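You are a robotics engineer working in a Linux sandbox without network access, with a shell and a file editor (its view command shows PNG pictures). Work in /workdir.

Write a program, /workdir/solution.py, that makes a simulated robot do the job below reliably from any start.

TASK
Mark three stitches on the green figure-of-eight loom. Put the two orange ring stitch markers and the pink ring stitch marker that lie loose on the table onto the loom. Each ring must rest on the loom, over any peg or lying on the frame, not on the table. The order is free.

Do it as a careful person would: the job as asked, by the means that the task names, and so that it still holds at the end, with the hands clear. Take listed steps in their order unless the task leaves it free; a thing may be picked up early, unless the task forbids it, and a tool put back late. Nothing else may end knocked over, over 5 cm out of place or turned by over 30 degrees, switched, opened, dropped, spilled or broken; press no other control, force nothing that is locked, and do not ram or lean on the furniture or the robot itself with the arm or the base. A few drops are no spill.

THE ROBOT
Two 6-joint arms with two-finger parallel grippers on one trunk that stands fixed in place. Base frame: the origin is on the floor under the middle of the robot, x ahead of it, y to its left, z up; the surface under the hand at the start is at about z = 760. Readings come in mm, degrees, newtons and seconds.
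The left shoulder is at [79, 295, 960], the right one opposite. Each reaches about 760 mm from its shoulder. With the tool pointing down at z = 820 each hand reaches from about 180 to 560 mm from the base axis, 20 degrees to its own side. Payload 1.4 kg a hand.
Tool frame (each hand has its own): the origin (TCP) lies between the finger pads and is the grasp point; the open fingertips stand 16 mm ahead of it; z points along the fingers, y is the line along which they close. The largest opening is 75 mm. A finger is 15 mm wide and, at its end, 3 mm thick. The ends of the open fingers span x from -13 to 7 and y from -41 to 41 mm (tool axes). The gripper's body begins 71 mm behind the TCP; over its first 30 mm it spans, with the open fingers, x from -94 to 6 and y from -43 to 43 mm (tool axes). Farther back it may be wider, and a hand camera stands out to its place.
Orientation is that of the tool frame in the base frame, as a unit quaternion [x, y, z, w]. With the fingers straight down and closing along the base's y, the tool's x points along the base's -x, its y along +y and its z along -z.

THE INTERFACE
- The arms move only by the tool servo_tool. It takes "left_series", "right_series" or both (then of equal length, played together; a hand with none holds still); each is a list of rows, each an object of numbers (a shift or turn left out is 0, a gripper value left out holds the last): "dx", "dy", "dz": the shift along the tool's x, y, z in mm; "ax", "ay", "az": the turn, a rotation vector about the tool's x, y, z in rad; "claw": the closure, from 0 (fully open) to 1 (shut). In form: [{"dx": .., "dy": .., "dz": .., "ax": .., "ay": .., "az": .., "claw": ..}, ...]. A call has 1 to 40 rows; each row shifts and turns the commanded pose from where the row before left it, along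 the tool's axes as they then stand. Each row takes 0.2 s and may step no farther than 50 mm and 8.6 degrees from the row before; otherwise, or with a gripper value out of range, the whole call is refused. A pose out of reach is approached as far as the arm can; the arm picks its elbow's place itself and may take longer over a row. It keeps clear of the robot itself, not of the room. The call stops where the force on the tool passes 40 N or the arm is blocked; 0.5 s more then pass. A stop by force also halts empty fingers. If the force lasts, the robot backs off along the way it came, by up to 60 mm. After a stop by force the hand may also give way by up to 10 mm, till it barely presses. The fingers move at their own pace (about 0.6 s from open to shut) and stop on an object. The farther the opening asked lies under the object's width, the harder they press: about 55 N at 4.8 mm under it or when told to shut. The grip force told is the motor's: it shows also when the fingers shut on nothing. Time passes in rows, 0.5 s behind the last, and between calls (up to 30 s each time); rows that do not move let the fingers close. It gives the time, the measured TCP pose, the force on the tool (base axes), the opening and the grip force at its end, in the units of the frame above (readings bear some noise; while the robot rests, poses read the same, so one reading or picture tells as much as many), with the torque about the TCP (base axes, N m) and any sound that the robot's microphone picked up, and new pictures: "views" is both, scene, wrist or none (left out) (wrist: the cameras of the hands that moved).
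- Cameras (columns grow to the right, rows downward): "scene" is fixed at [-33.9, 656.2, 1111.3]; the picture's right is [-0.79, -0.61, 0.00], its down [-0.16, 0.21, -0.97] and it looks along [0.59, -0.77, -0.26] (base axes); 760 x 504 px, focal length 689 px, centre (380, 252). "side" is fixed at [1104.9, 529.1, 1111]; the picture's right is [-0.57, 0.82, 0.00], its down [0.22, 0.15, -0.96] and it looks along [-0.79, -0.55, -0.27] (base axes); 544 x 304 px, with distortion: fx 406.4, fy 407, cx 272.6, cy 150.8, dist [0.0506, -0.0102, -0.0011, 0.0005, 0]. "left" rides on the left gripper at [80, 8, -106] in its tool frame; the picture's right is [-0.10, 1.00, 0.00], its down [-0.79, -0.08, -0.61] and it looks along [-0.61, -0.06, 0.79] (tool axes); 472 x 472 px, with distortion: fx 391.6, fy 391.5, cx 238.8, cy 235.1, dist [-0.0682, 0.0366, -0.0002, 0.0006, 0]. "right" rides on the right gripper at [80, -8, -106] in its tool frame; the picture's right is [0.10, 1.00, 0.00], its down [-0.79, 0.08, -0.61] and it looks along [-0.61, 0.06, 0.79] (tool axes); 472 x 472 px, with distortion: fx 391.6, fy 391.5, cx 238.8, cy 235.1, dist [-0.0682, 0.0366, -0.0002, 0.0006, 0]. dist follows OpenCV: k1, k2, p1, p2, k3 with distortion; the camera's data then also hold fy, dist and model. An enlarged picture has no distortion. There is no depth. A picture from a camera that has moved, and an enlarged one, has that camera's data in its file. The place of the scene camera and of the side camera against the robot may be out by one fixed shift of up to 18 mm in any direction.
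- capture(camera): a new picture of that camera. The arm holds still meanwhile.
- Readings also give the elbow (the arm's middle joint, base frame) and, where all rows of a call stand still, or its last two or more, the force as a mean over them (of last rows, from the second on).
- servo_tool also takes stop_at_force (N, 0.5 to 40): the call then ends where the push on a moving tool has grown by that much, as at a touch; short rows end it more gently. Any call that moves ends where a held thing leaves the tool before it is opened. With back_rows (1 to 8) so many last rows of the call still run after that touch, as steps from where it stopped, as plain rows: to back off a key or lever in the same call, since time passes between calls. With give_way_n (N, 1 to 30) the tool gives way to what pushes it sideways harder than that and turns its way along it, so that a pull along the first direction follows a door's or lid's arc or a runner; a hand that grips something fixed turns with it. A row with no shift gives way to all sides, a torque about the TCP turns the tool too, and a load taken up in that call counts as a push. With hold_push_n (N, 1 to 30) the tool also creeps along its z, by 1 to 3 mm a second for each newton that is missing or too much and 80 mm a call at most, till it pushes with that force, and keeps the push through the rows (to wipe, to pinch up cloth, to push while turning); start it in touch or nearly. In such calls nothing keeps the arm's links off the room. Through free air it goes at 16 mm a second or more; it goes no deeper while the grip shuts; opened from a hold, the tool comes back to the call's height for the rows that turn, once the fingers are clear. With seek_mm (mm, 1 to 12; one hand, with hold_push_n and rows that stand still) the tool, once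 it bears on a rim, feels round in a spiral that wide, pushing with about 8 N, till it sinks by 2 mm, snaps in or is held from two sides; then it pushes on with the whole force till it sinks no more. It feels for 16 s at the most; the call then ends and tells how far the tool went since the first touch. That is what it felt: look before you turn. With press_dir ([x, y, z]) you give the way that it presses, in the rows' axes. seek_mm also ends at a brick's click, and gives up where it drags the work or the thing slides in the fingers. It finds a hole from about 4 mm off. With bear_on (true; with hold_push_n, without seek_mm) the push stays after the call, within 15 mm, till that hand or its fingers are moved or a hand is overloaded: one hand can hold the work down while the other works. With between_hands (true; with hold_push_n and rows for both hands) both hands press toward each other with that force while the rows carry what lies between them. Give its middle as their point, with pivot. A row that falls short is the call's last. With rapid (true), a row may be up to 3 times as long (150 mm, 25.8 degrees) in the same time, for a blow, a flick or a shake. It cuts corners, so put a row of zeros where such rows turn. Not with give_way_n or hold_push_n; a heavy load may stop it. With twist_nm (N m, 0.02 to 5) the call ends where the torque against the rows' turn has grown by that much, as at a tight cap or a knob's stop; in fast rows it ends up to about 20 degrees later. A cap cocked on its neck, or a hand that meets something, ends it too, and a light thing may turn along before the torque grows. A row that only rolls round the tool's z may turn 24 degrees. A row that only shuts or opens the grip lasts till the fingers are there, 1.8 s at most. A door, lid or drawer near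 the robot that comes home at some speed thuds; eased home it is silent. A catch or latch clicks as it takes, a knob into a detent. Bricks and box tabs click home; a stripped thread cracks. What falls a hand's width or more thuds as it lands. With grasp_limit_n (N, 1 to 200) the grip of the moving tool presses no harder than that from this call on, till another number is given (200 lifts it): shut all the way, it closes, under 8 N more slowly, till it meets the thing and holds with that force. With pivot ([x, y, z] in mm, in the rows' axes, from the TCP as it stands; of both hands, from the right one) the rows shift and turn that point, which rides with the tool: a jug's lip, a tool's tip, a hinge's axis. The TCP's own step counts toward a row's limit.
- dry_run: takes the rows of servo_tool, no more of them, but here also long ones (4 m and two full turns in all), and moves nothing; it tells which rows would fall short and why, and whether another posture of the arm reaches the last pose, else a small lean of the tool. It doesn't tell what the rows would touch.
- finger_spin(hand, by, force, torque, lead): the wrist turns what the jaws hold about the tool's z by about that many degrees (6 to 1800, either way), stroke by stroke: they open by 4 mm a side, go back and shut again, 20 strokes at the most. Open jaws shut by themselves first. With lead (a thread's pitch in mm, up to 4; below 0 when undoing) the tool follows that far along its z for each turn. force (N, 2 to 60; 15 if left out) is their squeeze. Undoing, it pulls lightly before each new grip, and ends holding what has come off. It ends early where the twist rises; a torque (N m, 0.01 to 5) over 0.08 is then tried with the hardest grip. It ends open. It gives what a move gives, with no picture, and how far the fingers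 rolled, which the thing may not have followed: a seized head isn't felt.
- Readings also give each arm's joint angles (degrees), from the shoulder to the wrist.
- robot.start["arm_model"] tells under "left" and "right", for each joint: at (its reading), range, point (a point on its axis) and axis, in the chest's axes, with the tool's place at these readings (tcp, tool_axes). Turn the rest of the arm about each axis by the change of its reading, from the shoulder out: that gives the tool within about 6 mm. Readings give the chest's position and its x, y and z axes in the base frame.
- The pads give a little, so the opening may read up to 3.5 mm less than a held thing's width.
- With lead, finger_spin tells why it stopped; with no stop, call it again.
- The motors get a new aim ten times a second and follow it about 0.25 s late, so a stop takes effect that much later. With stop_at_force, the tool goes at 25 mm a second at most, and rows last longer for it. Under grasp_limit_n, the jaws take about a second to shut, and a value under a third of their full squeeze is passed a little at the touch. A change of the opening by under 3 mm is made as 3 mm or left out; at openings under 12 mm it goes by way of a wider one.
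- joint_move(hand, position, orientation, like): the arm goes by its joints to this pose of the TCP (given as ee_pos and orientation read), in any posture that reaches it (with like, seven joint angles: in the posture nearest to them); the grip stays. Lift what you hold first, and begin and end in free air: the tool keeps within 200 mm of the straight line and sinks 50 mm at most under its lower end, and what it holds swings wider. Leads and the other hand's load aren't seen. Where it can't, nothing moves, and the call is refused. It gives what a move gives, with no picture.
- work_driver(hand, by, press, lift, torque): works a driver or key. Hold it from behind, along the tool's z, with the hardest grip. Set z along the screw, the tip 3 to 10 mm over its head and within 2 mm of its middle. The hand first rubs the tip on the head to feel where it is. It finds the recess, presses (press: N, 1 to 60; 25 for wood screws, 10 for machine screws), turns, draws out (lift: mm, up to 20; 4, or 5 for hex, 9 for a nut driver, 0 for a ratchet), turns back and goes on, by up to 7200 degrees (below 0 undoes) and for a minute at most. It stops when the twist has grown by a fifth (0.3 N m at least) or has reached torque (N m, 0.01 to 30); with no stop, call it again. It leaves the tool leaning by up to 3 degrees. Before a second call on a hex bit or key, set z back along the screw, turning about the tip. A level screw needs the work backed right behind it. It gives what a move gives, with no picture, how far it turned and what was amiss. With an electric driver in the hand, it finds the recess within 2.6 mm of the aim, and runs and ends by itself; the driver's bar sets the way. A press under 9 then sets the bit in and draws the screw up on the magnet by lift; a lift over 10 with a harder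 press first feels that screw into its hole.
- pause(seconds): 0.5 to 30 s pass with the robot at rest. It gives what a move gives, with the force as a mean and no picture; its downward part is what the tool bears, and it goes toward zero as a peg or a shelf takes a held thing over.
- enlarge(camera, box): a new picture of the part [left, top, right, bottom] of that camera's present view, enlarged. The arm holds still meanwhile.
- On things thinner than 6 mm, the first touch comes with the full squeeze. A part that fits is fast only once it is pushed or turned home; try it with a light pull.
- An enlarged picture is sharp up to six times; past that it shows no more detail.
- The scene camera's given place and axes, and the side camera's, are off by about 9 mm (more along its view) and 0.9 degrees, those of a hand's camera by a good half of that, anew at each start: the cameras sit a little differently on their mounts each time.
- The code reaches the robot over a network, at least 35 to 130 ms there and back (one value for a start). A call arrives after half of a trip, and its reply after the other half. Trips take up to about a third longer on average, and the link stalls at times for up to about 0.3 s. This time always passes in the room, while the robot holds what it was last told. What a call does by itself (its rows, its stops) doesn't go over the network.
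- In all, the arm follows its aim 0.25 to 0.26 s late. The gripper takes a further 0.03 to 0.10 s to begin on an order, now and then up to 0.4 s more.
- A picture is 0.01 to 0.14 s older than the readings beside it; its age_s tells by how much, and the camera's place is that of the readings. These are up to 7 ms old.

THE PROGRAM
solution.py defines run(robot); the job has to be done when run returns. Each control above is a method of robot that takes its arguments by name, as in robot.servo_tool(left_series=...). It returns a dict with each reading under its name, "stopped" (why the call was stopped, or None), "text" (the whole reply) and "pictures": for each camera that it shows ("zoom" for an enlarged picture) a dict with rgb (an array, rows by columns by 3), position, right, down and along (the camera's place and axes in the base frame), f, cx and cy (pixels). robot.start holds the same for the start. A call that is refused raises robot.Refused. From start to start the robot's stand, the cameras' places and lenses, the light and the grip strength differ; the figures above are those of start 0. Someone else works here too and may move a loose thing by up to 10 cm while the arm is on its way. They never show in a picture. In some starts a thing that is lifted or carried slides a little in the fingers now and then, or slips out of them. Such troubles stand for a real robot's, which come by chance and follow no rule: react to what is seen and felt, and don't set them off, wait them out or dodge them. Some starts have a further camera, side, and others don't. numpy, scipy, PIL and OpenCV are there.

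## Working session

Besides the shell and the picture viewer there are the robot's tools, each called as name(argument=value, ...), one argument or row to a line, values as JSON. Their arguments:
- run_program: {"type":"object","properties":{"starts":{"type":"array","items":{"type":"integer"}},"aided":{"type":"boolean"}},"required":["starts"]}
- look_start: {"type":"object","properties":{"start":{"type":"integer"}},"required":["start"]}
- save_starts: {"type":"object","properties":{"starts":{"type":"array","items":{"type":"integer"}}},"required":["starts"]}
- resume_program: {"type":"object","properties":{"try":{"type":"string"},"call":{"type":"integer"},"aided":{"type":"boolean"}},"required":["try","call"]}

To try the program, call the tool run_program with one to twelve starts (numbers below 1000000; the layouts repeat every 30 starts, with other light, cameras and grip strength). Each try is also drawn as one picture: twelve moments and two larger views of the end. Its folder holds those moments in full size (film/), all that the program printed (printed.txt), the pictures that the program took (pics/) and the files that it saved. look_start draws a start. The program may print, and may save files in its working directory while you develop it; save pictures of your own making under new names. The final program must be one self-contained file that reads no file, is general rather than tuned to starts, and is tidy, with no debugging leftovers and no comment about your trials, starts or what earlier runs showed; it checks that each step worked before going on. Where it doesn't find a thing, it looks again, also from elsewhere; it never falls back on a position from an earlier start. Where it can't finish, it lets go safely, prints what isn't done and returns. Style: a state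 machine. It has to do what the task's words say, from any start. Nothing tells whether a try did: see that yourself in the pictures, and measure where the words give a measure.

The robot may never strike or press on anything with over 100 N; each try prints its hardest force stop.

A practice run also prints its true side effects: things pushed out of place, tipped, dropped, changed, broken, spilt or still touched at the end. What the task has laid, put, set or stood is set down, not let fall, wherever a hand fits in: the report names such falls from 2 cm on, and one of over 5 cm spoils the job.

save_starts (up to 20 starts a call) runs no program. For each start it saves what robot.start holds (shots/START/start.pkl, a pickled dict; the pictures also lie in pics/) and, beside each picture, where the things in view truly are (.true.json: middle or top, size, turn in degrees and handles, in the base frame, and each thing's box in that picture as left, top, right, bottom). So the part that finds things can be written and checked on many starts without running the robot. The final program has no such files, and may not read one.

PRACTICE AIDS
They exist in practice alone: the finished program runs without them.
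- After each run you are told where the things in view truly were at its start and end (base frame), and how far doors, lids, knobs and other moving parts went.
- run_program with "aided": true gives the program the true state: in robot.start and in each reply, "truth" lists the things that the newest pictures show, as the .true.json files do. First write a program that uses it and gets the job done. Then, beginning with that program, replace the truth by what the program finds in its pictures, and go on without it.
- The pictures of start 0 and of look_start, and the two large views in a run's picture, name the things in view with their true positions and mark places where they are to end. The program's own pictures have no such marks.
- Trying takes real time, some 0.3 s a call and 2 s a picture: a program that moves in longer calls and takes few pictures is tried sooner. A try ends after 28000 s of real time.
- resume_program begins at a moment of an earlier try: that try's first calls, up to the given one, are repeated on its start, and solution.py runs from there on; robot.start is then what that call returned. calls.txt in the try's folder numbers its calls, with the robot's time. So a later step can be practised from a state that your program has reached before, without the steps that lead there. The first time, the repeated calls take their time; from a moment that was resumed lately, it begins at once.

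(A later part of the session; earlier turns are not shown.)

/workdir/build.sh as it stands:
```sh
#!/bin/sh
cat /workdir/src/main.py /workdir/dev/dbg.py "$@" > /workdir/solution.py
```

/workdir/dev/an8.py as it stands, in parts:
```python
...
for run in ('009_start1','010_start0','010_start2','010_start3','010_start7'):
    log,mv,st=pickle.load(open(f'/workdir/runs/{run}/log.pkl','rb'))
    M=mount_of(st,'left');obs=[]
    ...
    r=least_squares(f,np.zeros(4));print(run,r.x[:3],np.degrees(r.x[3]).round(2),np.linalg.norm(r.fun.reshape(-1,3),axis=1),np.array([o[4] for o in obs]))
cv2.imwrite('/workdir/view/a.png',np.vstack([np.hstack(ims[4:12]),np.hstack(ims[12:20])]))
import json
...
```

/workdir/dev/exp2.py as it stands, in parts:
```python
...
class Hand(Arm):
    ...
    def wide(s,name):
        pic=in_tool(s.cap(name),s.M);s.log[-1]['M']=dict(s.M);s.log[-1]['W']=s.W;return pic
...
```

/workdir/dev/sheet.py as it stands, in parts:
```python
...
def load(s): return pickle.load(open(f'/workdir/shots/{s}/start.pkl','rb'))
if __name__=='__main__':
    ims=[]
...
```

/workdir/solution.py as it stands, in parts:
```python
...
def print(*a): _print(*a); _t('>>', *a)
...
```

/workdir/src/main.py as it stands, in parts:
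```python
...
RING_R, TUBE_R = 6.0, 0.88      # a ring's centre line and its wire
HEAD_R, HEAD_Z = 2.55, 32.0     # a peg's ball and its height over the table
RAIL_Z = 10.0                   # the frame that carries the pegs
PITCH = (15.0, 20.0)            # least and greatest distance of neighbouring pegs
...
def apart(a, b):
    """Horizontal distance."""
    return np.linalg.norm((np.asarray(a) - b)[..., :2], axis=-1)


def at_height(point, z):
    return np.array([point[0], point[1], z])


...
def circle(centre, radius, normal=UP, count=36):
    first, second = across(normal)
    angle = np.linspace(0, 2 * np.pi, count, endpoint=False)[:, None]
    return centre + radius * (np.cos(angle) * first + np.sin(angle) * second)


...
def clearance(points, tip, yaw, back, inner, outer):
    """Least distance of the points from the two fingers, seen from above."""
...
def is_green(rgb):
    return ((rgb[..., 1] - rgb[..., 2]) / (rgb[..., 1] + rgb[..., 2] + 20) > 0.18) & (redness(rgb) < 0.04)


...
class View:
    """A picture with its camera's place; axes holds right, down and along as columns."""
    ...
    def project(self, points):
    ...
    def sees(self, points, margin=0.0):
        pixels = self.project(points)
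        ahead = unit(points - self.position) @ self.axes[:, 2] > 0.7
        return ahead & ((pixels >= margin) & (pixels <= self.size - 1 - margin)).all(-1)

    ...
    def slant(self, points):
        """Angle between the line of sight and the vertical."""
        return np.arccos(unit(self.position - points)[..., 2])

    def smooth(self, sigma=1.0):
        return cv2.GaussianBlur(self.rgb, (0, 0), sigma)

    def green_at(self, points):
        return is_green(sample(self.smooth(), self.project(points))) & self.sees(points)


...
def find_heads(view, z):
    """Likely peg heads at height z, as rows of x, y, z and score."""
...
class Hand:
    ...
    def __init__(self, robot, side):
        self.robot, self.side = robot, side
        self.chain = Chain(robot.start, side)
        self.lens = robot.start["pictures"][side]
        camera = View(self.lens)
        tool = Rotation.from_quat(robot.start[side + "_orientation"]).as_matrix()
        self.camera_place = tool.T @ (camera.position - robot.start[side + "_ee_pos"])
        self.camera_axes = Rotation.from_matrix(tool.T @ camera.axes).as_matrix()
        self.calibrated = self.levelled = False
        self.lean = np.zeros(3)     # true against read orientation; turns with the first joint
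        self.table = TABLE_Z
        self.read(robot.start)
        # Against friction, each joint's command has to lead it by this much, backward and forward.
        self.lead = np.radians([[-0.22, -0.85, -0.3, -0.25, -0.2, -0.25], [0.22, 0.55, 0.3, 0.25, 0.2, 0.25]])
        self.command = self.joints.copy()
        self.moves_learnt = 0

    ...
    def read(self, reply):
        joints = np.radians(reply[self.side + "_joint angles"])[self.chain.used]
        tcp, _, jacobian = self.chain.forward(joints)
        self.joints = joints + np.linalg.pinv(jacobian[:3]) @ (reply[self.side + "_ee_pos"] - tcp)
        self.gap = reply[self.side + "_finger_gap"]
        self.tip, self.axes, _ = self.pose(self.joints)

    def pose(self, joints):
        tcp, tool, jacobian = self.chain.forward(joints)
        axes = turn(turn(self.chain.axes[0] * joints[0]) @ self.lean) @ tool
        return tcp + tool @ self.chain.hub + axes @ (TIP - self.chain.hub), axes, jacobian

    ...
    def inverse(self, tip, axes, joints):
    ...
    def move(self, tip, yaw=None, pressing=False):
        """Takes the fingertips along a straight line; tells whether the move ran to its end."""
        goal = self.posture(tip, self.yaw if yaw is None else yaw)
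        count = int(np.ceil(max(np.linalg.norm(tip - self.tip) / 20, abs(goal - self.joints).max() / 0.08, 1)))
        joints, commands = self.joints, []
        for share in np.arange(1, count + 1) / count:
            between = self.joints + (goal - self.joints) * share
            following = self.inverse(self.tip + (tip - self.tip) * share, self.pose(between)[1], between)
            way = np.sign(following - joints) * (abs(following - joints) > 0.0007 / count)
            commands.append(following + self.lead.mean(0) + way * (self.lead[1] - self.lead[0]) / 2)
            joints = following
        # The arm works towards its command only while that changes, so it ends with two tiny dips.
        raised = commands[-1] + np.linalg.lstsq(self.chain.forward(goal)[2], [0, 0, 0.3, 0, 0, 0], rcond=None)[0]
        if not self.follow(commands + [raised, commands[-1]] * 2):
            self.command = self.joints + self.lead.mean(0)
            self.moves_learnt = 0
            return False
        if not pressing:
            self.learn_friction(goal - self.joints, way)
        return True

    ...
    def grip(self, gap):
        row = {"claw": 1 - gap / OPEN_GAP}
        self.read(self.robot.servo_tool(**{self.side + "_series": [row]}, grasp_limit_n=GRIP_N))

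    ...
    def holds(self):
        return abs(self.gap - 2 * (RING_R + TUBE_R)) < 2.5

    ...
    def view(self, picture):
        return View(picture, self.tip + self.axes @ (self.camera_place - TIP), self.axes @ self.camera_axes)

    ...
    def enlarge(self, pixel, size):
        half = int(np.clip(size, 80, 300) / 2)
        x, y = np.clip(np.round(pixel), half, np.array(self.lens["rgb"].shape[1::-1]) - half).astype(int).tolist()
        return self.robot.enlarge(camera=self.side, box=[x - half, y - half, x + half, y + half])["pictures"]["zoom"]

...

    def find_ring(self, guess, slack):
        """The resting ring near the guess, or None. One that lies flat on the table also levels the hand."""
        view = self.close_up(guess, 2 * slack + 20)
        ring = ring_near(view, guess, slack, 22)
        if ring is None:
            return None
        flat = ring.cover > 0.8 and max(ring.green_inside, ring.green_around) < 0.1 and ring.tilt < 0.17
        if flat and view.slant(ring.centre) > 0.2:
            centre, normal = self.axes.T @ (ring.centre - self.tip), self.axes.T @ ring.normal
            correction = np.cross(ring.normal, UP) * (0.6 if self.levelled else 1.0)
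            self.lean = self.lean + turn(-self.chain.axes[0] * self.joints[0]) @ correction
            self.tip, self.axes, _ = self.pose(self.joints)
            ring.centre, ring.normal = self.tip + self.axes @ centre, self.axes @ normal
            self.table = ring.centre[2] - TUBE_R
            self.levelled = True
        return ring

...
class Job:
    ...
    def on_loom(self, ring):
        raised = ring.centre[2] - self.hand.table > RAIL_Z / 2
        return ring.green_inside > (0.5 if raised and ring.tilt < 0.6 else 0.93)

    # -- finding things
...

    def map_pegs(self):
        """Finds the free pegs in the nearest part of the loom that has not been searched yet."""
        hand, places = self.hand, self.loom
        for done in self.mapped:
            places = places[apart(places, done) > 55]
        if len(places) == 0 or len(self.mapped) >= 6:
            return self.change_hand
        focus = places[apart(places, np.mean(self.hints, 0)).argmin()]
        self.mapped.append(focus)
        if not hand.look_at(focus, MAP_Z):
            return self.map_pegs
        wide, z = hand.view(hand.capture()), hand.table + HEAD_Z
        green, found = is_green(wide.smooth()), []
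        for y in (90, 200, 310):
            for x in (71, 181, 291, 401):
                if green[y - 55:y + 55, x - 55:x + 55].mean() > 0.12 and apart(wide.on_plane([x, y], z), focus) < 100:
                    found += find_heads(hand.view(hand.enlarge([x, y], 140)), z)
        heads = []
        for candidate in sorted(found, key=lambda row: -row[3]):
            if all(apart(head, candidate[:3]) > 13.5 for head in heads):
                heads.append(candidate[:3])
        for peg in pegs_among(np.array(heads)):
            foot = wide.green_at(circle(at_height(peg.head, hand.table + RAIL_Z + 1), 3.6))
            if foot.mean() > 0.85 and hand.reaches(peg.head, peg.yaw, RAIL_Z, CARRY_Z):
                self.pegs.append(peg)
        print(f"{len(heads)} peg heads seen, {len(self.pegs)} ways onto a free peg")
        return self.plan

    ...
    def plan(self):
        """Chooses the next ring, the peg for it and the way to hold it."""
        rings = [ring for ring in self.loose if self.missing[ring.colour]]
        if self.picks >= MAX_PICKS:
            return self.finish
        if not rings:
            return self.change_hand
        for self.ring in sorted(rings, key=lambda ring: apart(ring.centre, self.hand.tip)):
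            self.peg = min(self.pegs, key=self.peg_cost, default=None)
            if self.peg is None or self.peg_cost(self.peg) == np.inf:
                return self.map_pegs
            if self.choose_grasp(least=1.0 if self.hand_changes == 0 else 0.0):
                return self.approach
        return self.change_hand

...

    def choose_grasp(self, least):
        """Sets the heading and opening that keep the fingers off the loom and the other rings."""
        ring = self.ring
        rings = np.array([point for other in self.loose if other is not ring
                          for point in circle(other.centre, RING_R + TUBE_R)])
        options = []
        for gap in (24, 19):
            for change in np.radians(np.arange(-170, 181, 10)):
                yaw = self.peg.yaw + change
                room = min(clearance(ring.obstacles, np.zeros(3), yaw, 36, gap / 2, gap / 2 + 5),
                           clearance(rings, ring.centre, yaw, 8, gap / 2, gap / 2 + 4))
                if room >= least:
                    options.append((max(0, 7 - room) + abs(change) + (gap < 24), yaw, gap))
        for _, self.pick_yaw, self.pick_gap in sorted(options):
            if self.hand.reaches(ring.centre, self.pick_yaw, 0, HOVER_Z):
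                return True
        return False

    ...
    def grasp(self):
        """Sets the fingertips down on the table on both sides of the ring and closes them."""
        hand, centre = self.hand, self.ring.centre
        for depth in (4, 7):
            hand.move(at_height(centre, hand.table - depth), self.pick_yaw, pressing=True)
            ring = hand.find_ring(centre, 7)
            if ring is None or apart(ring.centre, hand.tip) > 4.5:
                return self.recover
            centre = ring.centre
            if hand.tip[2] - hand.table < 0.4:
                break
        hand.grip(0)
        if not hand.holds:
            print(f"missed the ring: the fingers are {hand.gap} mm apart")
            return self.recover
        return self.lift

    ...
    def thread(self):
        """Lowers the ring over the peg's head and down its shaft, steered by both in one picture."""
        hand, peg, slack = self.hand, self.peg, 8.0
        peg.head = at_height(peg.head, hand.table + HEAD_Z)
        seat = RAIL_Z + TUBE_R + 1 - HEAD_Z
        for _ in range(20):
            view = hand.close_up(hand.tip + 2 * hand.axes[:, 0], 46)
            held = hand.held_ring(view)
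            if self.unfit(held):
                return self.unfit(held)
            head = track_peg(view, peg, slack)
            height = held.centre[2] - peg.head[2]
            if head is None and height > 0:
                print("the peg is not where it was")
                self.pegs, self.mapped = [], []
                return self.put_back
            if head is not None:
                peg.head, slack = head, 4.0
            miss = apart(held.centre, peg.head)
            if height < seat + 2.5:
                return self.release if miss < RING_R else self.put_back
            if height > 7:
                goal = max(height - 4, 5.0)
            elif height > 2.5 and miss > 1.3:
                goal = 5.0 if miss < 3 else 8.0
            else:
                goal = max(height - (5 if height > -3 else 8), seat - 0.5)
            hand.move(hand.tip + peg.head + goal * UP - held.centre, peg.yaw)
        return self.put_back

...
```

View /workdir/runs/011_start1/film.png

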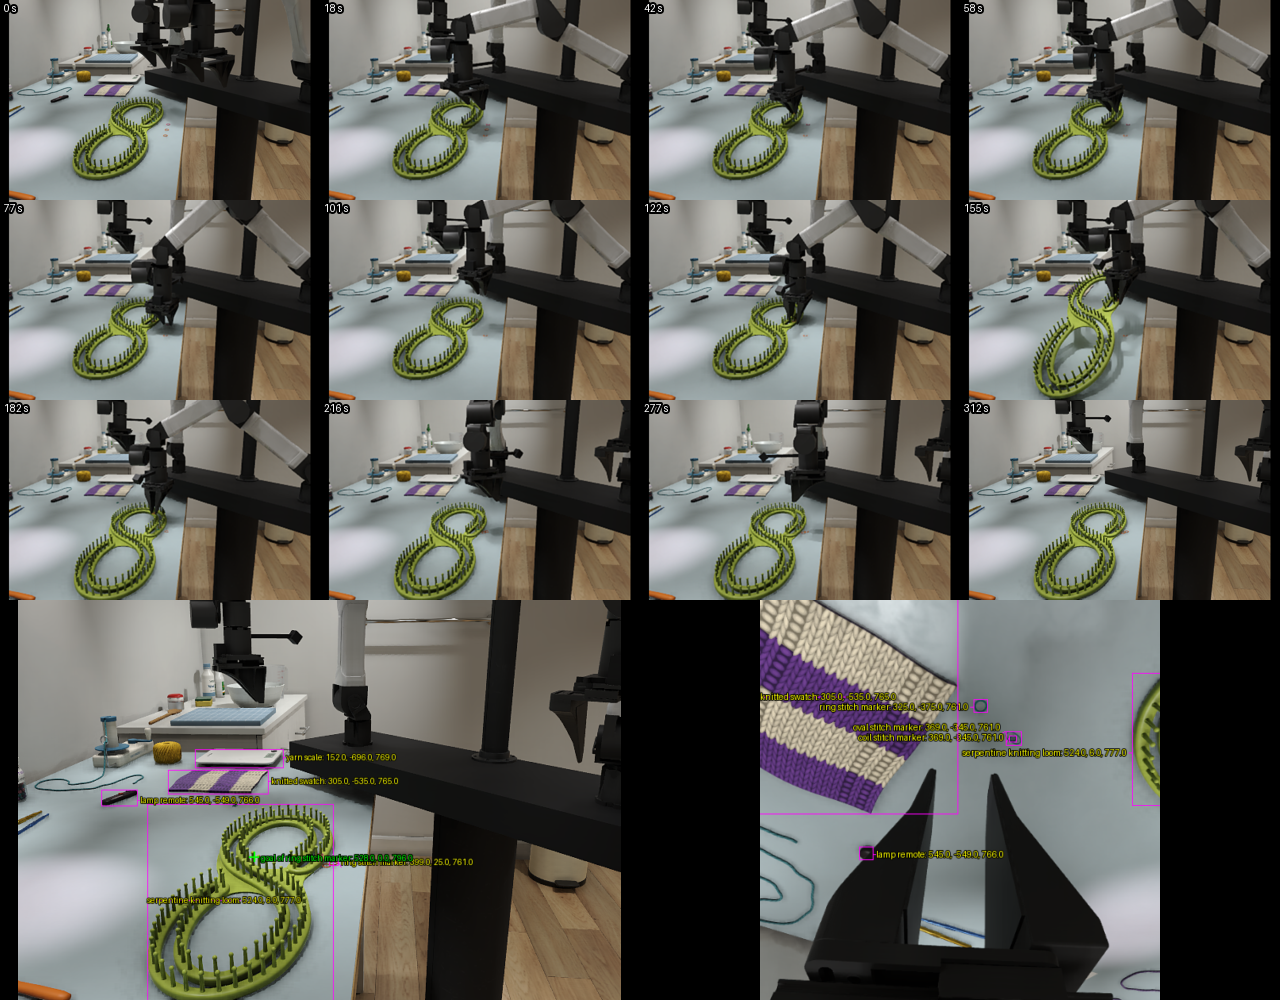

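```bash
cd /workdir && cut -c1-200 runs/011_start1/trace.txt | sed -n '131,330p' | grep -v "^survey\|^begin" | grep -n "" | sed -n '1,200p' | grep -E "grip|STOP|>>|approach|grasp|lift|carry|thread|put_back|recover|calib|change" | head -70
cat > dev/showmap.py <<'EOF'
import sys,pickle;sys.path.insert(0,'/workdir/src')
from main import *
def load(run):
    L=pickle.load(open(f'/workdir/runs/{run}/log.pkl','rb'))
    for p in L['pics']:
        p['pic']['rgb']=cv2.imdecode(p['pic']['jpg'],1);p['view']=View(p['pic'],p['pos'],p['axes'])
    return L
def bgr(p,g=0.8): return (255*(p['pic']['rgb'][:,:,::-1]/255.)**g).astype(np.uint8).copy()
def sheet(ims,cols,size=None):
    if size: ims=[cv2.resize(i,(size,size),interpolation=cv2.INTER_AREA) for i in ims]
    while len(ims)%cols: ims.append(ims[0]*0)
    cv2.imwrite('/workdir/view/a.png',np.vstack([np.hstack(ims[i:i+cols]) for i in range(0,len(ims),cols)]))
if __name__=='__main__':
    L=load(sys.argv[1]);ims=[]
    if sys.argv[2]=='map':
        n,heads=L['maps'][int(sys.argv[3])];i=n-1
        while L['pics'][i-1]['state']=='map_pegs' and 'dist' not in L['pics'][i]['pic']: i-=1
        for k in range(i,n):
            p=L['pics'][k];im=bgr(p)
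            for h in heads:
                if p['view'].sees(h): cv2.circle(im,tuple(p['view'].project(h).astype(int)),2,(0,0,255),-1)
            cv2.putText(im,str(k),(3,14),0,0.5,(0,255,255));ims.append(im)
        sheet(ims,4,354)
    else:
        for k in map(int,sys.argv[4:]):
            im=bgr(L['pics'][k]);cv2.putText(im,f"{k} {L['pics'][k]['state']}",(3,18),0,0.7,(0,255,255));ims.append(im)
        sheet(ims,int(sys.argv[2]),int(sys.argv[3]))
EOF
python dev/showmap.py 011_start1 map 0
```

```text
2:   grip 75.0 -> 74.5 0.1
6:>> 1 on the loom, 2 loose
8:approach call 104 table 763.2 lean [0.15 1.97 0.  ]
9:   grip 24 -> 23.5 0.0
18:grasp call 114 table 763.2 lean [0.15 1.97 0.  ]
23:   grip 0 -> 17.5 12.7
24:>> missed the ring: the fingers are 17.5 mm apart
25:recover call 119 table 763.2 lean [0.15 1.97 0.  ]
29:   grip 75.0 -> 74.8 0.0
33:>> 1 on the loom, 2 loose
35:approach call 127 table 763.2 lean [0.5  2.01 0.  ]
36:   grip 24 -> 23.8 0.0
45:grasp call 136 table 763.2 lean [0.5  2.01 0.  ]
50:   grip 0 -> 16.5 7.9
51:>> missed the ring: the fingers are 16.5 mm apart
52:recover call 141 table 763.2 lean [0.5  2.01 0.  ]
55:   grip 75.0 -> 74.8 0.1
59:>> 1 on the loom, 2 loose
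61:approach call 148 table 763.6 lean [1.01 2.09 0.  ]
62:   grip 19 -> 20.8 0.2
75:grasp call 161 table 763.1 lean [0.96 1.57 0.  ]
80:   grip 0 -> 12.8 14.0
81:lift call 166 table 761.4 lean [0.94 1.38 0.  ]
84:carry call 168 table 761.4 lean [0.94 1.38 0.  ]
86:thread call 169 table 761.4 lean [0.94 1.38 0.  ]
89:>> the peg is not where it was
90:put_back call 170 table 761.4 lean [0.94 1.38 0.  ]
92:   STOPPED stopped in row 4 (left hand): the held thing left the tool; the commanded pose is now the measured one | t: 186.5 ; left_ee_pos: [418.3, 37.4, 782.6] ; left_orientation: [0.971, 0.24, -0.00
93:   move t=186.5 l to [419.91  37.36 767.45] yaw -152 err [-1.67  0.07 -0.55] tilt [-0.21  0.08] F [0.4, 0.0, 0.0] gap 0.0 STOP
95:   grip 19 -> 18.8 0.0
96:recover call 174 table 761.4 lean [0.94 1.38 0.  ]
99:   grip 75.0 -> 75.0 0.1
103:>> 1 on the loom, 2 loose
108:>> 24 peg heads seen, 33 ways onto a free peg
110:change_hand call 187 table 762.1 lean [0.98 2.03 0.  ]
112:>> changing to the right hand
114:   grip 24 -> 24.0 0.0
115:   grip 50 -> 50.0 0.0
116:   grip 75.0 -> 75.0 0.2
117:   calibrated True [  82.65   -8.16 -104.26]
121:>> 1 on the loom, 2 loose
126:>> 31 peg heads seen, 5 ways onto a free peg
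128:approach call 210 table 760.6 lean [ 0.92 -3.32  0.  ]
129:   grip 24 -> 24.0 0.1
138:grasp call 219 table 761.9 lean [ 0.18 -3.04  0.  ]
143:   grip 0 -> 0.0 39.8
144:>> missed the ring: the fingers are 0.0 mm apart
145:recover call 224 table 761.1 lean [ 0.01 -3.2   0.  ]
146:   grip 22.0 -> 22.0 0.1
149:   grip 75.0 -> 75.0 0.0
153:>> 1 on the loom, 2 loose
155:approach call 232 table 761.5 lean [ 0.09 -3.42  0.  ]
156:   grip 24 -> 24.0 0.0
157:>> approach failed: OutOfReach()
158:recover call 233 table 761.5 lean [ 0.09 -3.42  0.  ]
160:   grip 75.0 -> 74.5 0.1
164:>> 1 on the loom, 2 loose
166:approach call 239 table 761.0 lean [ 0.13 -3.55  0.  ]
167:   grip 24 -> 23.5 0.0
168:>> approach failed: OutOfReach()
169:recover call 240 table 761.0 lean [ 0.13 -3.55  0.  ]
171:   grip 75.0 -> 74.8 0.0
175:>> 1 on the loom, 2 loose
177:approach call 246 table 761.1 lean [ 0.18 -3.57  0.  ]
178:   grip 24 -> 22.8 0.1
```

View /workdir/view/a.png

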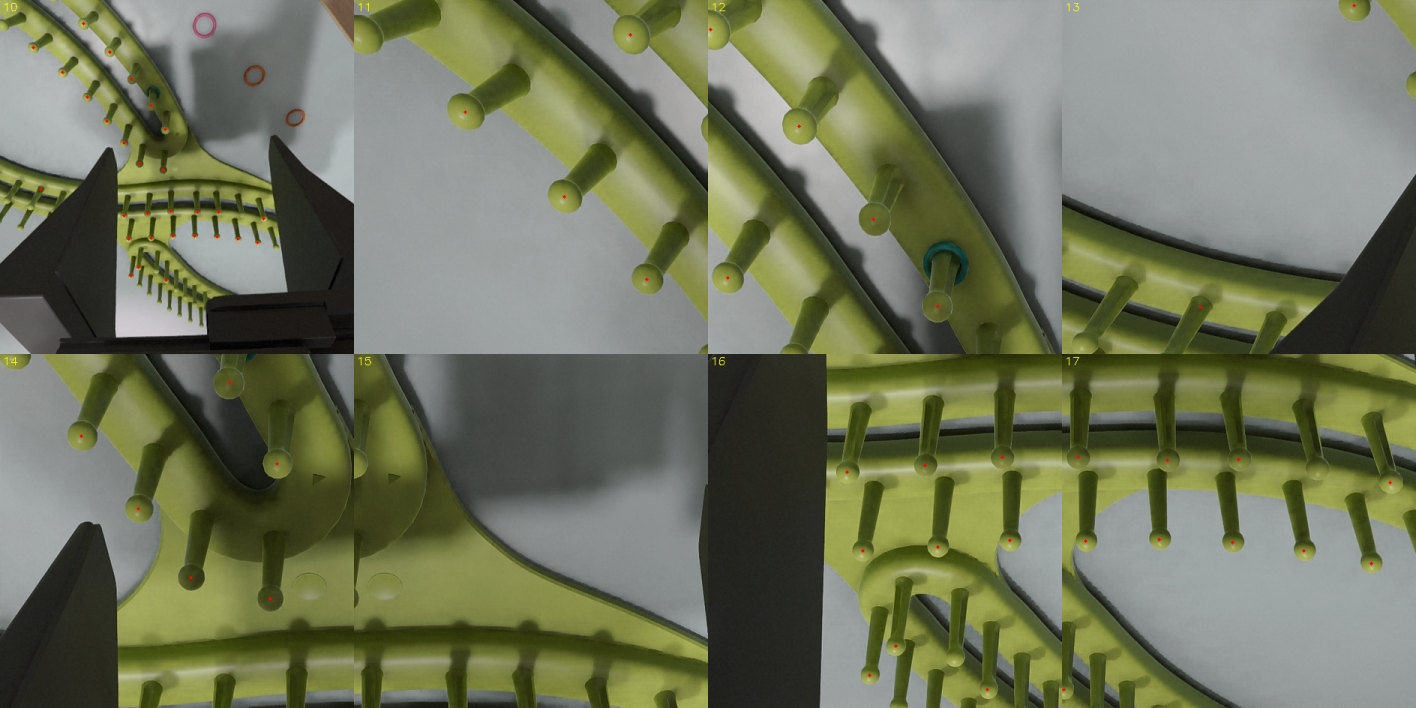

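```bash
cd /workdir && python - <<'EOF'
import re
s=open('src/main.py').read()
def rep(a,b):
    global s
    assert s.count(a)==1,(s.count(a),a)
    s=s.replace(a,b)
rep("RAIL_Z = 10.0                   #","RAIL_Z = 11.0                   #")
# path
rep('''        """Takes the fingertips along a straight line; tells whether the move ran to its end."""''',
    '''        """Takes the fingertips there, evenly in height; tells whether the move ran to its end."""''')
rep('''            following = self.inverse(self.tip + (tip - self.tip) * share, self.pose(between)[1], between)
''','''            place, axes, _ = self.pose(between)
            following = self.inverse(at_height(place, self.tip[2] + (tip[2] - self.tip[2]) * share), axes, between)
''')
rep('''            self.command = self.joints + self.lead.mean(0)
''','''            self.command = self.joints.copy()
''')
rep('''        return abs(self.gap - 2 * (RING_R + TUBE_R)) < 2.5''','''        return -3.7 < self.gap - 2 * (RING_R + TUBE_R) < 1.5''')
rep('''    def find_ring(self, guess, slack):''','''    def find_ring(self, guess, slack, pressing=False):''')
rep('''        if flat and view.slant(ring.centre) > 0.2:''','''        if flat and view.slant(ring.centre) > 0.2 and not pressing:''')
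rep('''        raised = ring.centre[2] - self.hand.table > RAIL_Z / 2
        return ring.green_inside > (0.5 if raised and ring.tilt < 0.6 else 0.93)
''','''        """Whether the ring is clear of the table on the frame, or lies wholly on one of its low plates."""
        lowest = ring.centre[2] - RING_R * np.sin(ring.tilt) - TUBE_R - self.hand.table
        green = (ring.green_inside, ring.green_around)
        return max(green) > 0.15 if lowest > RAIL_Z / 2 else min(green) > 0.9 and ring.tilt < 0.3
''')
rep('''        green, found = is_green(wide.smooth()), []
''','''        green, tiles = is_green(wide.smooth()), []
''')
rep('''                    found += find_heads(hand.view(hand.enlarge([x, y], 140)), z)
        heads = []
        for candidate in sorted(found, key=lambda row: -row[3]):
''','''                    tiles.append(hand.view(hand.enlarge([x, y], 140)))
        heads = []
        for candidate in sorted((row for tile in tiles for row in find_heads(tile, z)), key=lambda row: -row[3]):
''')
rep('''            foot = wide.green_at(circle(at_height(peg.head, hand.table + RAIL_Z + 1), 3.6))
            if foot.mean() > 0.85 and hand.reaches''','''            foot = circle(at_height(peg.head, hand.table + RAIL_Z + 1), 3.6)
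            bare = np.any([tile.green_at(foot) for tile in tiles], 0).mean() > 0.85
            if bare and hand.reaches''')
rep('''            if self.choose_grasp(least=1.0 if self.hand_changes == 0 else 0.0):''','''            if self.choose_grasp():''')
rep('''    def choose_grasp(self, least):''','''    def choose_grasp(self):''')
rep('''                room = min(clearance(ring.obstacles, np.zeros(3), yaw, 36, gap / 2, gap / 2 + 5),
                           clearance(rings, ring.centre, yaw, 8, gap / 2, gap / 2 + 4))
                if room >= least:
                    options.append((max(0, 7 - room) + abs(change) + (gap < 24), yaw, gap))
''','''                room = min(clearance(ring.obstacles, np.zeros(3), yaw, 36, RING_R, gap / 2 + 5),
                           clearance(rings, ring.centre, yaw, 8, RING_R, gap / 2 + 4))
                if room > 1.0:
                    options.append((max(0, 7 - room) + abs(change) + (gap < 24), yaw, gap))
''')
rep('''        for depth in (4, 7):
            hand.move(at_height(centre, hand.table - depth), self.pick_yaw, pressing=True)
            ring = hand.find_ring(centre, 7)
            if ring is None or apart(ring.centre, hand.tip) > 4.5:
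                return self.recover
            centre = ring.centre
            if hand.tip[2] - hand.table < 0.4:
                break
        hand.grip(0)
''','''        hand.move(at_height(centre, hand.table - 5), self.pick_yaw, pressing=True)
        ring = hand.find_ring(centre, 7, pressing=True)
        if ring is None or apart(ring.centre, hand.tip) > 4.5 or hand.tip[2] - ring.centre[2] > 1.5:
            print("the fingers are not down beside the ring")
            return self.recover
        hand.grip(0)
''')
rep('''        seat = RAIL_Z + TUBE_R + 1 - HEAD_Z''','''        seat = RAIL_Z + TUBE_R + 0.5 - HEAD_Z''')
open('src/main.py','w').write(s)
EOF
./build.sh; python -c "import ast;ast.parse(open('/workdir/solution.py').read())"
```

```text
(no output)
```

run_program(
  starts=[1,0,2,3],
  aided=true,
)

```text
start 1: the program ran to its end; ended at 146 s after 132 calls; force stops 0; side effects: none; picture: runs/012_start1/film.png
truly, at the start (base frame, mm): ring stitch marker middle [421.0, 46.0, 761.0], turned -135.0 degrees; serpentine knitting loom middle [491.0, -64.0, 777.0], turned -155.0 degrees; ring stitch marker middle [357.0, -18.0, 761.0], turned -135.0 degrees; ring stitch marker middle [389.0, 14.0, 761.0], turned -135.0 degrees; coil stitch marker middle [392.0, -51.0, 772.0], turned -155.0 degrees
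truly, at the end (base frame, mm): ring stitch marker middle [416.0, -71.0, 772.0], turned -132.0 degrees; serpentine knitting loom middle [491.0, -64.0, 777.0], turned -155.0 degrees; ring stitch marker middle [400.0, -79.0, 772.0], turned -129.0 degrees; ring stitch marker middle [377.0, -59.0, 772.0], turned -134.0 degrees; ring stitch marker middle [325.0, -375.0, 761.0], turned -135.0 degrees; coil stitch marker middle [369.0, -345.0, 761.0], turned -135.0 degrees; oval stitch marker middle [369.0, -345.0, 761.0], turned -138.0 degrees; knitted swatch middle [305.0, -535.0, 765.0], its own corners [[298.0, -394.0, 765.0], [168.0, -528.0, 765.0], [309.0, -666.0, 765.0], [439.0, -533.0, 765.0]], 100% lying open; spot key middle [521.0, -561.0, 773.0], slid to -0.0 (shut 0.0, open 1.0); lamp key middle [541.0, -552.0, 773.0], slid to -0.0 (shut 0.0, open 1.0); lamp remote middle [545.0, -549.0, 766.0], turned -154.0 degrees; yarn scale middle [152.0, -696.0, 769.0], turned -135.0 degrees; coil stitch marker middle [392.0, -51.0, 772.0], turned -155.0 degrees
truly, parts that move: spot key slides from 0 (shut) to 1 (open) mm: -0 at the start, -0 to -0 on the way, -0 at the end; lamp key slides from 0 (shut) to 1 (open) mm: -0 at the start, -0 to -0 on the way, -0 at the end
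0 on the loom, 3 loose
30 peg heads seen, 4 ways onto a free peg
orange ring set down over a peg
1 on the loom, 2 loose
pink ring set down over a peg
2 on the loom, 1 loose
orange ring set down over a peg
3 on the loom, 0 loose
done: all three ring markers rest on the loom
calls 132 pics 68 t 146.2

start 0: the program ran to its end; ended at 182 s after 177 calls; force stops 0; side effects: none; picture: runs/012_start0/film.png
truly, at the start (base frame, mm): ring stitch marker middle [421.0, 117.0, 761.0], turned -135.0 degrees; serpentine knitting loom middle [491.0, 7.0, 777.0], turned -155.0 degrees; ring stitch marker middle [357.0, 53.0, 761.0], turned -135.0 degrees; ring stitch marker middle [389.0, 85.0, 761.0], turned -135.0 degrees; oval stitch marker middle [369.0, -274.0, 761.0], turned -138.0 degrees; coil stitch marker middle [369.0, -275.0, 761.0], turned -135.0 degrees
truly, at the end (base frame, mm): ring stitch marker middle [504.0, 126.0, 772.0], turned -132.0 degrees; serpentine knitting loom middle [491.0, 7.0, 777.0], turned -155.0 degrees; knitted swatch middle [305.0, -464.0, 765.0], its own corners [[298.0, -324.0, 765.0], [168.0, -457.0, 765.0], [309.0, -596.0, 765.0], [439.0, -462.0, 765.0]], 100% lying open; ring stitch marker middle [325.0, -304.0, 761.0], turned -135.0 degrees; coil stitch marker middle [369.0, -275.0, 761.0], turned -135.0 degrees; oval stitch marker middle [369.0, -274.0, 761.0], turned -138.0 degrees; yarn scale middle [152.0, -626.0, 769.0], turned -135.0 degrees; spot key middle [521.0, -490.0, 773.0], slid to -0.0 (shut 0.0, open 1.0); lamp key middle [541.0, -481.0, 773.0], slid to -0.0 (shut 0.0, open 1.0); lamp remote middle [545.0, -478.0, 766.0], turned -154.0 degrees; yarn cake middle [315.0, -753.0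, 788.0], turned 100.0 degrees
truly, parts that move: count key slides from 0 (shut) to 1 (open) mm: -0 at the start, -0 to -0 on the way, -0 at the end; spot key slides from 0 (shut) to 1 (open) mm: -0 at the start, -0 to -0 on the way, -0 at the end; lamp key slides from 0 (shut) to 1 (open) mm: -0 at the start, -0 to -0 on the way, -0 at the end
0 on the loom, 3 loose
22 peg heads seen, 11 ways onto a free peg
pink ring set down over a peg
1 on the loom, 2 loose
orange ring set down over a peg
2 on the loom, 1 loose
the peg is not where it was
2 on the loom, 1 loose
19 peg heads seen, 5 ways onto a free peg
orange ring set down over a peg
3 on the loom, 0 loose
done: all three ring markers rest on the loom
calls 177 pics 92 t 181.6

start 2: the program ran to its end; ended at 424 s after 349 calls; force stops 0; side effects: none; picture: runs/012_start2/film.png
truly, at the start (base frame, mm): ring stitch marker middle [456.0, 81.0, 761.0], turned -135.0 degrees; serpentine knitting loom middle [527.0, -28.0, 777.0], turned -155.0 degrees; ring stitch marker middle [392.0, 18.0, 761.0], turned -135.0 degrees; ring stitch marker middle [424.0, 50.0, 761.0], turned -135.0 degrees; coil stitch marker middle [427.0, -15.0, 772.0], turned -155.0 degrees; oval stitch marker middle [404.0, -309.0, 761.0], turned -138.0 degrees; coil stitch marker middle [404.0, -310.0, 761.0], turned -135.0 degrees; ring stitch marker middle [361.0, -339.0, 761.0], turned -135.0 degrees; knitted swatch middle [340.0, -499.0, 765.0], its own corners [[334.0, -359.0, 765.0], [204.0, -493.0, 765.0], [344.0, -631.0, 765.0], [475.0, -497.0, 765.0]], 100% lying open
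truly, at the end (base frame, mm): ring stitch marker middle [511.0, 28.0, 772.0], turned -126.0 degrees; serpentine knitting loom middle [526.0, -27.0, 777.0], turned -155.0 degrees; ring stitch marker middle [411.0, -24.0, 772.0], turned -128.0 degrees; ring stitch marker middle [519.0, 44.0, 772.0], turned -130.0 degrees; ring stitch marker middle [361.0, -339.0, 761.0], turned -135.0 degrees; knitted swatch middle [340.0, -499.0, 765.0], its own corners [[334.0, -359.0, 765.0], [204.0, -493.0, 765.0], [344.0, -631.0, 765.0], [475.0, -497.0, 765.0]], 100% lying open; coil stitch marker middle [404.0, -310.0, 761.0], turned -135.0 degrees; oval stitch marker middle [404.0, -309.0, 761.0], turned -138.0 degrees; yarn scale middle [188.0, -661.0, 769.0], turned -135.0 degrees; spot key middle [556.0, -526.0, 773.0], slid to -0.0 (shut 0.0, open 1.0); lamp key middle [576.0, -516.0, 773.0], slid to -0.0 (shut 0.0, open 1.0); lamp remote middle [580.0, -513.0, 766.0], turned -154.0 degrees; coil stitch marker middle [426.0, -15.0, 772.0], turned -155.0 degrees
truly, parts that move: spot key slides from 0 (shut) to 1 (open) mm: -0 at the start, -0 to -0 on the way, -0 at the end; lamp key slides from 0 (shut) to 1 (open) mm: -0 at the start, -0 to -0 on the way, -0 at the end
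0 on the loom, 3 loose
30 peg heads seen, 12 ways onto a free peg
pink ring set down over a peg
1 on the loom, 2 loose
orange ring set down over a peg
2 on the loom, 1 loose
the ring sits askew in the fingers
the ring sits askew in the fingers
2 on the loom, 1 loose
the ring sits askew in the fingers
the ring sits askew in the fingers
2 on the loom, 1 loose
the ring sits askew in the fingers
the ring sits askew in the fingers
2 on the loom, 1 loose
the ring sits askew in the fingers
the ring sits askew in the fingers
2 on the loom, 1 loose
the ring sits askew in the fingers
the ring sits askew in the fingers
2 on the loom, 1 loose
the ring sits askew in the fingers
the ring sits askew in the fingers
2 on the loom, 1 loose
orange ring set down over a peg
3 on the loom, 0 loose
done: all three ring markers rest on the loom
calls 349 pics 160 t 424.4

start 3: the program ran to its end; ended at 172 s after 156 calls; force stops 0; side effects: none; picture: runs/012_start3/film.png
truly, at the start (base frame, mm): ring stitch marker middle [421.0, 117.0, 761.0], turned -135.0 degrees; serpentine knitting loom middle [491.0, 7.0, 777.0], turned -155.0 degrees; ring stitch marker middle [357.0, 53.0, 761.0], turned -135.0 degrees; ring stitch marker middle [389.0, 85.0, 761.0], turned -135.0 degrees; coil stitch marker middle [392.0, 20.0, 772.0], turned -155.0 degrees; knitted swatch middle [305.0, -464.0, 765.0], its own corners [[298.0, -324.0, 765.0], [168.0, -457.0, 765.0], [309.0, -596.0, 765.0], [439.0, -462.0, 765.0]], 100% lying open
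truly, at the end (base frame, mm): ring stitch marker middle [511.0, 75.0, 772.0], turned -133.0 degrees; serpentine knitting loom middle [491.0, 7.0, 777.0], turned -155.0 degrees; ring stitch marker middle [398.0, -5.0, 772.0], turned -176.0 degrees; ring stitch marker middle [374.0, 12.0, 772.0], turned -133.0 degrees; knitted swatch middle [305.0, -464.0, 765.0], its own corners [[298.0, -324.0, 765.0], [168.0, -457.0, 765.0], [309.0, -596.0, 765.0], [439.0, -462.0, 765.0]], 100% lying open; ring stitch marker middle [325.0, -304.0, 761.0], turned -135.0 degrees; coil stitch marker middle [369.0, -275.0, 761.0], turned -135.0 degrees; oval stitch marker middle [368.0, -274.0, 761.0], turned -138.0 degrees; yarn scale middle [152.0, -626.0, 769.0], turned -135.0 degrees; spot key middle [521.0, -491.0, 773.0], slid to -0.0 (shut 0.0, open 1.0); lamp key middle [541.0, -481.0, 773.0], slid to -0.0 (shut 0.0, open 1.0); lamp remote middle [545.0, -478.0, 766.0], turned -155.0 degrees; yarn cake middle [315.0, -753.0, 788.0], turned 100.0 degrees; coil stitch marker middle [392.0, 20.0, 772.0], turned -155.0 degrees
truly, parts that move: spot key slides from 0 (shut) to 1 (open) mm: -0 at the start, -0 to -0 on the way, -0 at the end; lamp key slides from 0 (shut) to 1 (open) mm: -0 at the start, -0 to -0 on the way, -0 at the end
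0 on the loom, 3 loose
23 peg heads seen, 11 ways onto a free peg
orange ring set down over a peg
1 on the loom, 2 loose
the ring has left the fingers
1 on the loom, 2 loose
the ring has left the fingers
the ring has left the fingers
2 on the loom, 1 loose
orange ring set down over a peg
3 on the loom, 0 loose
done: all three ring markers rest on the loom
calls 156 pics 79 t 172.0
```

```bash
cd /workdir; echo ==3; grep -n -B9 -A12 "STOPPED" runs/012_start3/trace.txt | cut -c1-250 | head -90; echo ==0; grep -B5 -A3 "not where" runs/012_start0/trace.txt | cut -c1-220;  echo ==2; grep -B6 "askew" runs/012_start2/trace.txt | cut -c1-200 | head -40
```

```text
==3
86-   move t=73.2 l to [355.52  44.63 772.2 ] yaw 24 err [-0.7   0.09  0.05] tilt [-0.09  0.01] F [-1.6, 2.3, 1.0] gap 24.1 
87-   #39 ring [354.7   43.69 764.86] rel [ 0.52 -0.91  7.4 ] n [ 0.01 -0.01] cover 1.00 pink green 0.00 0.00 [357.0, 53.0, 761.0, 0]
88-   move t=75.0 l to [354.72  43.68 766.95] yaw 25 err [ 0.36 -0.56  0.05] tilt [ 0.17 -0.03] F [-0.2, 1.0, 1.4] gap 24.1 
89-   #40 ring [354.18  42.99 764.98] rel [0.88 0.26 2.01] n [-0.07 -0.23] cover 1.00 pink green 0.00 0.00 [357.0, 53.0, 761.0, 0]
90-grasp call 73 table 764.1 lean [-0.8  3.7  0. ]
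91-   move t=76.8 l to [354.18  42.96 759.14] yaw 25 err [ 0.71 -0.07  5.4 ] tilt [ 0.19 -0.16] F [-1.7, 3.0, 5.0] gap 24.1 
92-   #41 ring [354.23  42.74 764.76] rel [ 0.66  0.15 -0.23] n [0.18 0.11] cover 1.00 pink green 0.00 0.00 [357.0, 53.0, 761.0, 0]
93-   grip 0 -> 12.2 11.9
94-lift call 76 table 764.1 lean [-0.8  3.7  0. ]
95:   STOPPED stopped in row 6 (left hand): the held thing left the tool; the commanded pose is now the measured one | t: 81.3 ; left_ee_pos: [354.4, 46.7, 821.2] ; left_orientation: [-0.216, 0.976, -0.019, 0.027] ; left_force: [-0.6, 0.6, 0.2] ; lef
96-   move t=81.3 l to [353.09  45.3  807.14] yaw 25 err [1.25 1.45 0.  ] tilt [-0.02  0.1 ] F [-0.6, 0.6, 0.2] gap 0.0 STOP
97->> the ring has left the fingers
98-recover call 77 table 764.1 lean [-0.8  3.7  0. ]
99-   grip 22.0 -> 22.0 0.1
100-   move t=84.0 l to [354.32  46.73 814.14] yaw 25 err [-0.11  0.31 -0.4 ] tilt [-0.12  0.08] F [0.5, -0.3, -2.9] gap 22.0 
101-begin_round call 79 table 764.1 lean [-0.8  3.7  0. ]
102-survey call 79 table 764.1 lean [-0.8  3.7  0. ]
103-   move t=86.0 l to [353.99  38.84 869.14] yaw 25 err [0.25 0.39 0.57] tilt [-0.02  0.02] F [0.5, 0.1, -1.8] gap 22.0 
104-   grip 75.0 -> 74.8 0.0
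105-   #43 ring [348.96  56.29 765.22] rel [ -2.25  18.02 104.58] n [-0.18  0.12] cover 1.00 pink green 0.00 0.00 
106-   #44 ring [419.75 106.84 764.84] rel [-87.52  33.93 105.11] n [ 0.09 -0.01] cover 1.00 orange green 0.00 0.00 
107-   #45 ring [371.29   1.71 777.28] rel [  0.39 -40.98  92.53] n [0.49 7.31] cover 0.87 orange green 0.83 0.67 
--
133-   move t=110.6 l to [394.72 -19.38 803.68] yaw 25 err [ 1.25  0.8  -0.11] tilt [ 0.08 -0.05] F [2.2, -1.8, 1.2] gap 12.8 
134-   #53 ring [397.89 -17.87 801.92] rel [-2.05 -0.15  1.65] n [ 1.98 -0.04] cover 0.87 pink green 1.00 0.50 [400.0, -7.0, 798.0, 180]
135-      peg [397.89 -18.54 795.65] shift [ 0.69 -0.07  0.  ] rel [-1.77 -0.76  7.92]
136-   move t=112.5 l to [395.96 -19.26 798.57] yaw 24 err [0.15 0.34 1.21] tilt [ 0.29 -0.21] F [0.3, -0.2, 1.9] gap 12.8 
137-   #54 ring [397.9  -18.25 798.38] rel [-1.9  -0.12  1.4 ] n [ 1.79 -0.27] cover 0.88 pink green 1.00 0.49 [400.0, -7.0, 795.0, 179]
138-      peg [397.51 -18.47 795.65] shift [-0.38  0.08  0.  ] rel [-1.45 -0.14  4.13]
139-   move t=114.2 l to [395.73 -19.14 794.78] yaw 25 err [1.05 0.24 0.79] tilt [ 0.15 -0.1 ] F [-2.5, 2.2, 1.0] gap 12.8 
140-   #55 ring [398.86 -18.12 793.67] rel [-2.21 -0.17  1.89] n [ 2.48 -0.01] cover 0.84 pink green 1.00 0.48 [400.0, -7.0, 791.0, 179]
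141-      peg [398.   -18.22 795.65] shift [0.49 0.25 0.  ] rel [-1.39  0.1  -0.09]
142:   STOPPED stopped in row 4 (left hand): the held thing left the tool; the commanded pose is now the measured one | t: 116.0 ; left_ee_pos: [397.2, -17.9, 804.2] ; left_orientation: [-0.214, 0.976, -0.021, 0.027] ; left_force: [4.9, -3.8, 0.3] ; 
143-   move t=116.0 l to [395.92 -19.   790.56] yaw 25 err [ 1.25  1.11 -0.49] tilt [ 0.1  -0.05] F [4.9, -3.8, 0.3] gap 4.6 STOP
144->> the ring has left the fingers
145->> the ring has left the fingers
146-recover call 109 table 763.7 lean [-0.89  3.7   0.  ]
147-   grip 22.0 -> 21.8 0.1
148-   move t=118.8 l to [395.94 -18.27 813.65] yaw 24 err [-2.29  1.14 -2.77] tilt [-0.35  0.53] F [1.4, 0.6, -1.8] gap 21.8 
149-begin_round call 111 table 763.7 lean [-0.89  3.7   0.  ]
150-survey call 111 table 763.7 lean [-0.89  3.7   0.  ]
151-   move t=121.3 l to [350.95  41.82 868.65] yaw 24 err [-1.38 -1.68  1.93] tilt [0.16 0.03] F [2.0, -2.7, -0.5] gap 21.8 
152-   grip 75.0 -> 74.8 0.1
153-   #58 ring [396.14 -13.04 776.85] rel [-20.58 -67.45  93.95] n [0.16 7.16] cover 0.84 pink green 0.82 0.84 [398.0, -5.0, 772.0, 174]
154-   #59 ring [372.03   3.87 777.54] rel [ -5.46 -42.18  93.19] n [0.33 7.35] cover 0.87 orange green 0.86 0.67 [374.0, 12.0, 772.0, 6]
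==0
   #58 ring [508.93  82.62 799.48] rel [-2.18 -0.29  2.78] n [ 2.82 -1.09] cover 0.89 orange green 1.00 0.47 [508.0, 80.0, 803.0, 0]
      peg [511.47  77.64 790.41] shift [ 2.87 -2.43  0.  ] rel [ 1.76 -4.18 11.87]
   move t=116.3 l to [510.51  75.66 798.26] yaw 72 err [ 4.38 -1.98  5.31] tilt [ 1.07 -0.41] F [-5.9, 3.1, -0.2] gap 12.4 
   #59 ring [515.42  74.7  802.47] rel [-1.14 -0.17  1.1 ] n [ 1.05 -0.59] cover 0.77 orange green 0.47 0.28 [515.0, 73.0, 804.0, 1]
      peg None shift None rel None
>> the peg is not where it was
put_back call 115 table 758.4 lean [ 1.03 -1.4   0.  ]
   move t=119.8 l to [420.87 117.46 801.41] yaw 72 err [ 5.29 -2.52  1.95] tilt [ 1.32 -0.57] F [4.1, -1.5, -1.1] gap 12.4 
   move t=121.5 l to [420.87 117.46 764.41] yaw 72 err [ 5.05 -1.94  2.14] tilt [ 0.82 -0.28] F [-0.3, -1.5, 1.6] gap 12.4 
==2
      peg [518.72  15.19 796.36] shift [4.5  5.11 0.  ] rel [-5.92 -3.11 11.05]
   move t=132.4 l to [518.32  14.22 803.41] yaw 76 err [ 0.73  0.6  -1.48] tilt [-0.06  0.06] F [-7.4, 3.5, -0.7] gap 12.4 
   #62 ring [519.61  16.25 800.3 ] rel [-1.53 -0.21  1.63] n [ 1.88 -1.46] cover 0.64 orange green 0.89 0.50 [512.0, 22.0, 797.0, 1]
      peg [521.34  18.6  796.36] shift [2.61 3.4  0.  ] rel [-4.21 -1.33  5.57]
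   move t=134.3 l to [520.77  17.16 802.99] yaw 76 err [ 1.55 -0.28  2.75] tilt [ 0.18 -0.08] F [4.0, -1.7, 0.9] gap 12.4 
   #63 no ring near [522.32  16.88 806.74] [[515.0, 24.0, 801.0, 0], [412.0, -24.0, 772.0, 6], [520.0, 43.0, 772.0, 6]]
>> the ring sits askew in the fingers
>> the ring sits askew in the fingers
--
   move t=168.8 l to [456.01  68.51 807.57] yaw 31 err [0.07 1.02 0.1 ] tilt [0.03 0.07] F [-0.2, -0.3, -2.0] gap 12.6 
   #73 ring [455.3   68.92 807.48] rel [ 0.99 -0.11  0.19] n [ 0.11 -0.2 ] cover 0.74 orange green 0.00 0.00 [456.0, 80.0, 803.0, 0]
carry call 148 table 764.6 lean [-2.01  4.08  0.  ]
   move t=171.9 l to [393.63 -48.41 807.57] yaw 31 err [-1.35 -0.31  0.81] tilt [-0.18 -0.13] F [-2.2, 3.5, -0.1] gap 12.6 
thread call 149 table 764.6 lean [-2.01  4.08  0.  ]
   #74 no ring near [392.27 -48.71 809.38] [[395.0, -34.0, 803.0, 0], [412.0, -24.0, 772.0, 6], [520.0, 43.0, 772.0, 6]]
>> the ring sits askew in the fingers
>> the ring sits askew in the fingers
--
      peg [393.91 -47.14 795.99] shift [0.28 1.27 0.  ] rel [-2.74  1.01  9.96]
   move t=209.2 l to [394.01 -46.79 802.84] yaw 31 err [-0.38 -0.31  0.02] tilt [ 0.08 -0.07] F [1.5, -1.3, -1.6] gap 12.6 
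   #86 ring [392.12 -48.16 803.65] rel [ 1.84 -0.13 -0.79] n [-0.15  1.3 ] cover 0.59 orange green 0.77 0.33 [394.0, -34.0, 797.0, 0]
      peg [395.24 -46.42 795.99] shift [1.33 0.72 0.  ] rel [-1.72 -0.25  6.88]
   move t=211.1 l to [396.75 -45.36 800.2 ] yaw 32 err [0.68 0.83 1.38] tilt [ 0.04 -0.19] F [-4.2, 3.4, 0.9] gap 12.6 
   #87 no ring near [397.43 -44.53 802.58] [[399.0, -31.0, 797.0, 0], [412.0, -24.0, 772.0, 6], [520.0, 43.0, 772.0, 6]]
>> the ring sits askew in the fingers
>> the ring sits askew in the fingers
--
      peg [518.45  15.51 795.79] shift [-0.85 -0.96  0.  ] rel [ 0.92  1.26 -3.71]
   move t=264.8 l to [518.24  15.46 784.09] yaw 76 err [ 0.41  0.43 -0.89] tilt [-0.09 -0.03] F [3.2, -0.5, 1.1] gap 12.6 
   #106 ring [518.81  15.79 782.53] rel [ 0.06 -0.18  0.66] n [ 1.23 -1.32] cover 0.59 orange green 0.98 0.71 [516.0, 26.0, 779.0, 1]
      peg [517.63  15.19 795.79] shift [-0.81 -0.31  0.  ] rel [  0.93   0.84 -12.6 ]
   move t=266.7 l to [517.47  15.29 776.33] yaw 76 err [1.34 0.37 1.27] tilt [ 0.13 -0.15] F [2.3, -1.9, 0.9] gap 12.6 
   #107 no ring near [518.82  15.66 778.6 ] [[516.0, 26.0, 773.0, 1], [412.0, -24.0, 772.0, 6], [520.0, 43.0, 772.0, 6]]
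>> the ring sits askew in the fingers
>> the ring sits askew in the fingers
--
      peg [518.96  16.24 796.18] shift [-0.3 -0.7  0. ] rel [-0.15 -3.1   5.71]
   move t=311.4 l to [518.42  15.01 806.35] yaw 76 err [-2.73  1.29 -4.32] tilt [-0.62  0.36] F [5.6, -2.6, -0.6] gap 12.6 
   #121 ring [516.25  17.57 799.79] rel [-1.36 -0.27  2.24] n [ 2.92 -0.54] cover 0.73 orange green 0.83 0.69 [511.0, 26.0, 797.0, 1]
      peg [518.88  16.02 796.18] shift [-0.08 -0.22  0.  ] rel [-0.47 -3.24  5.81]
```

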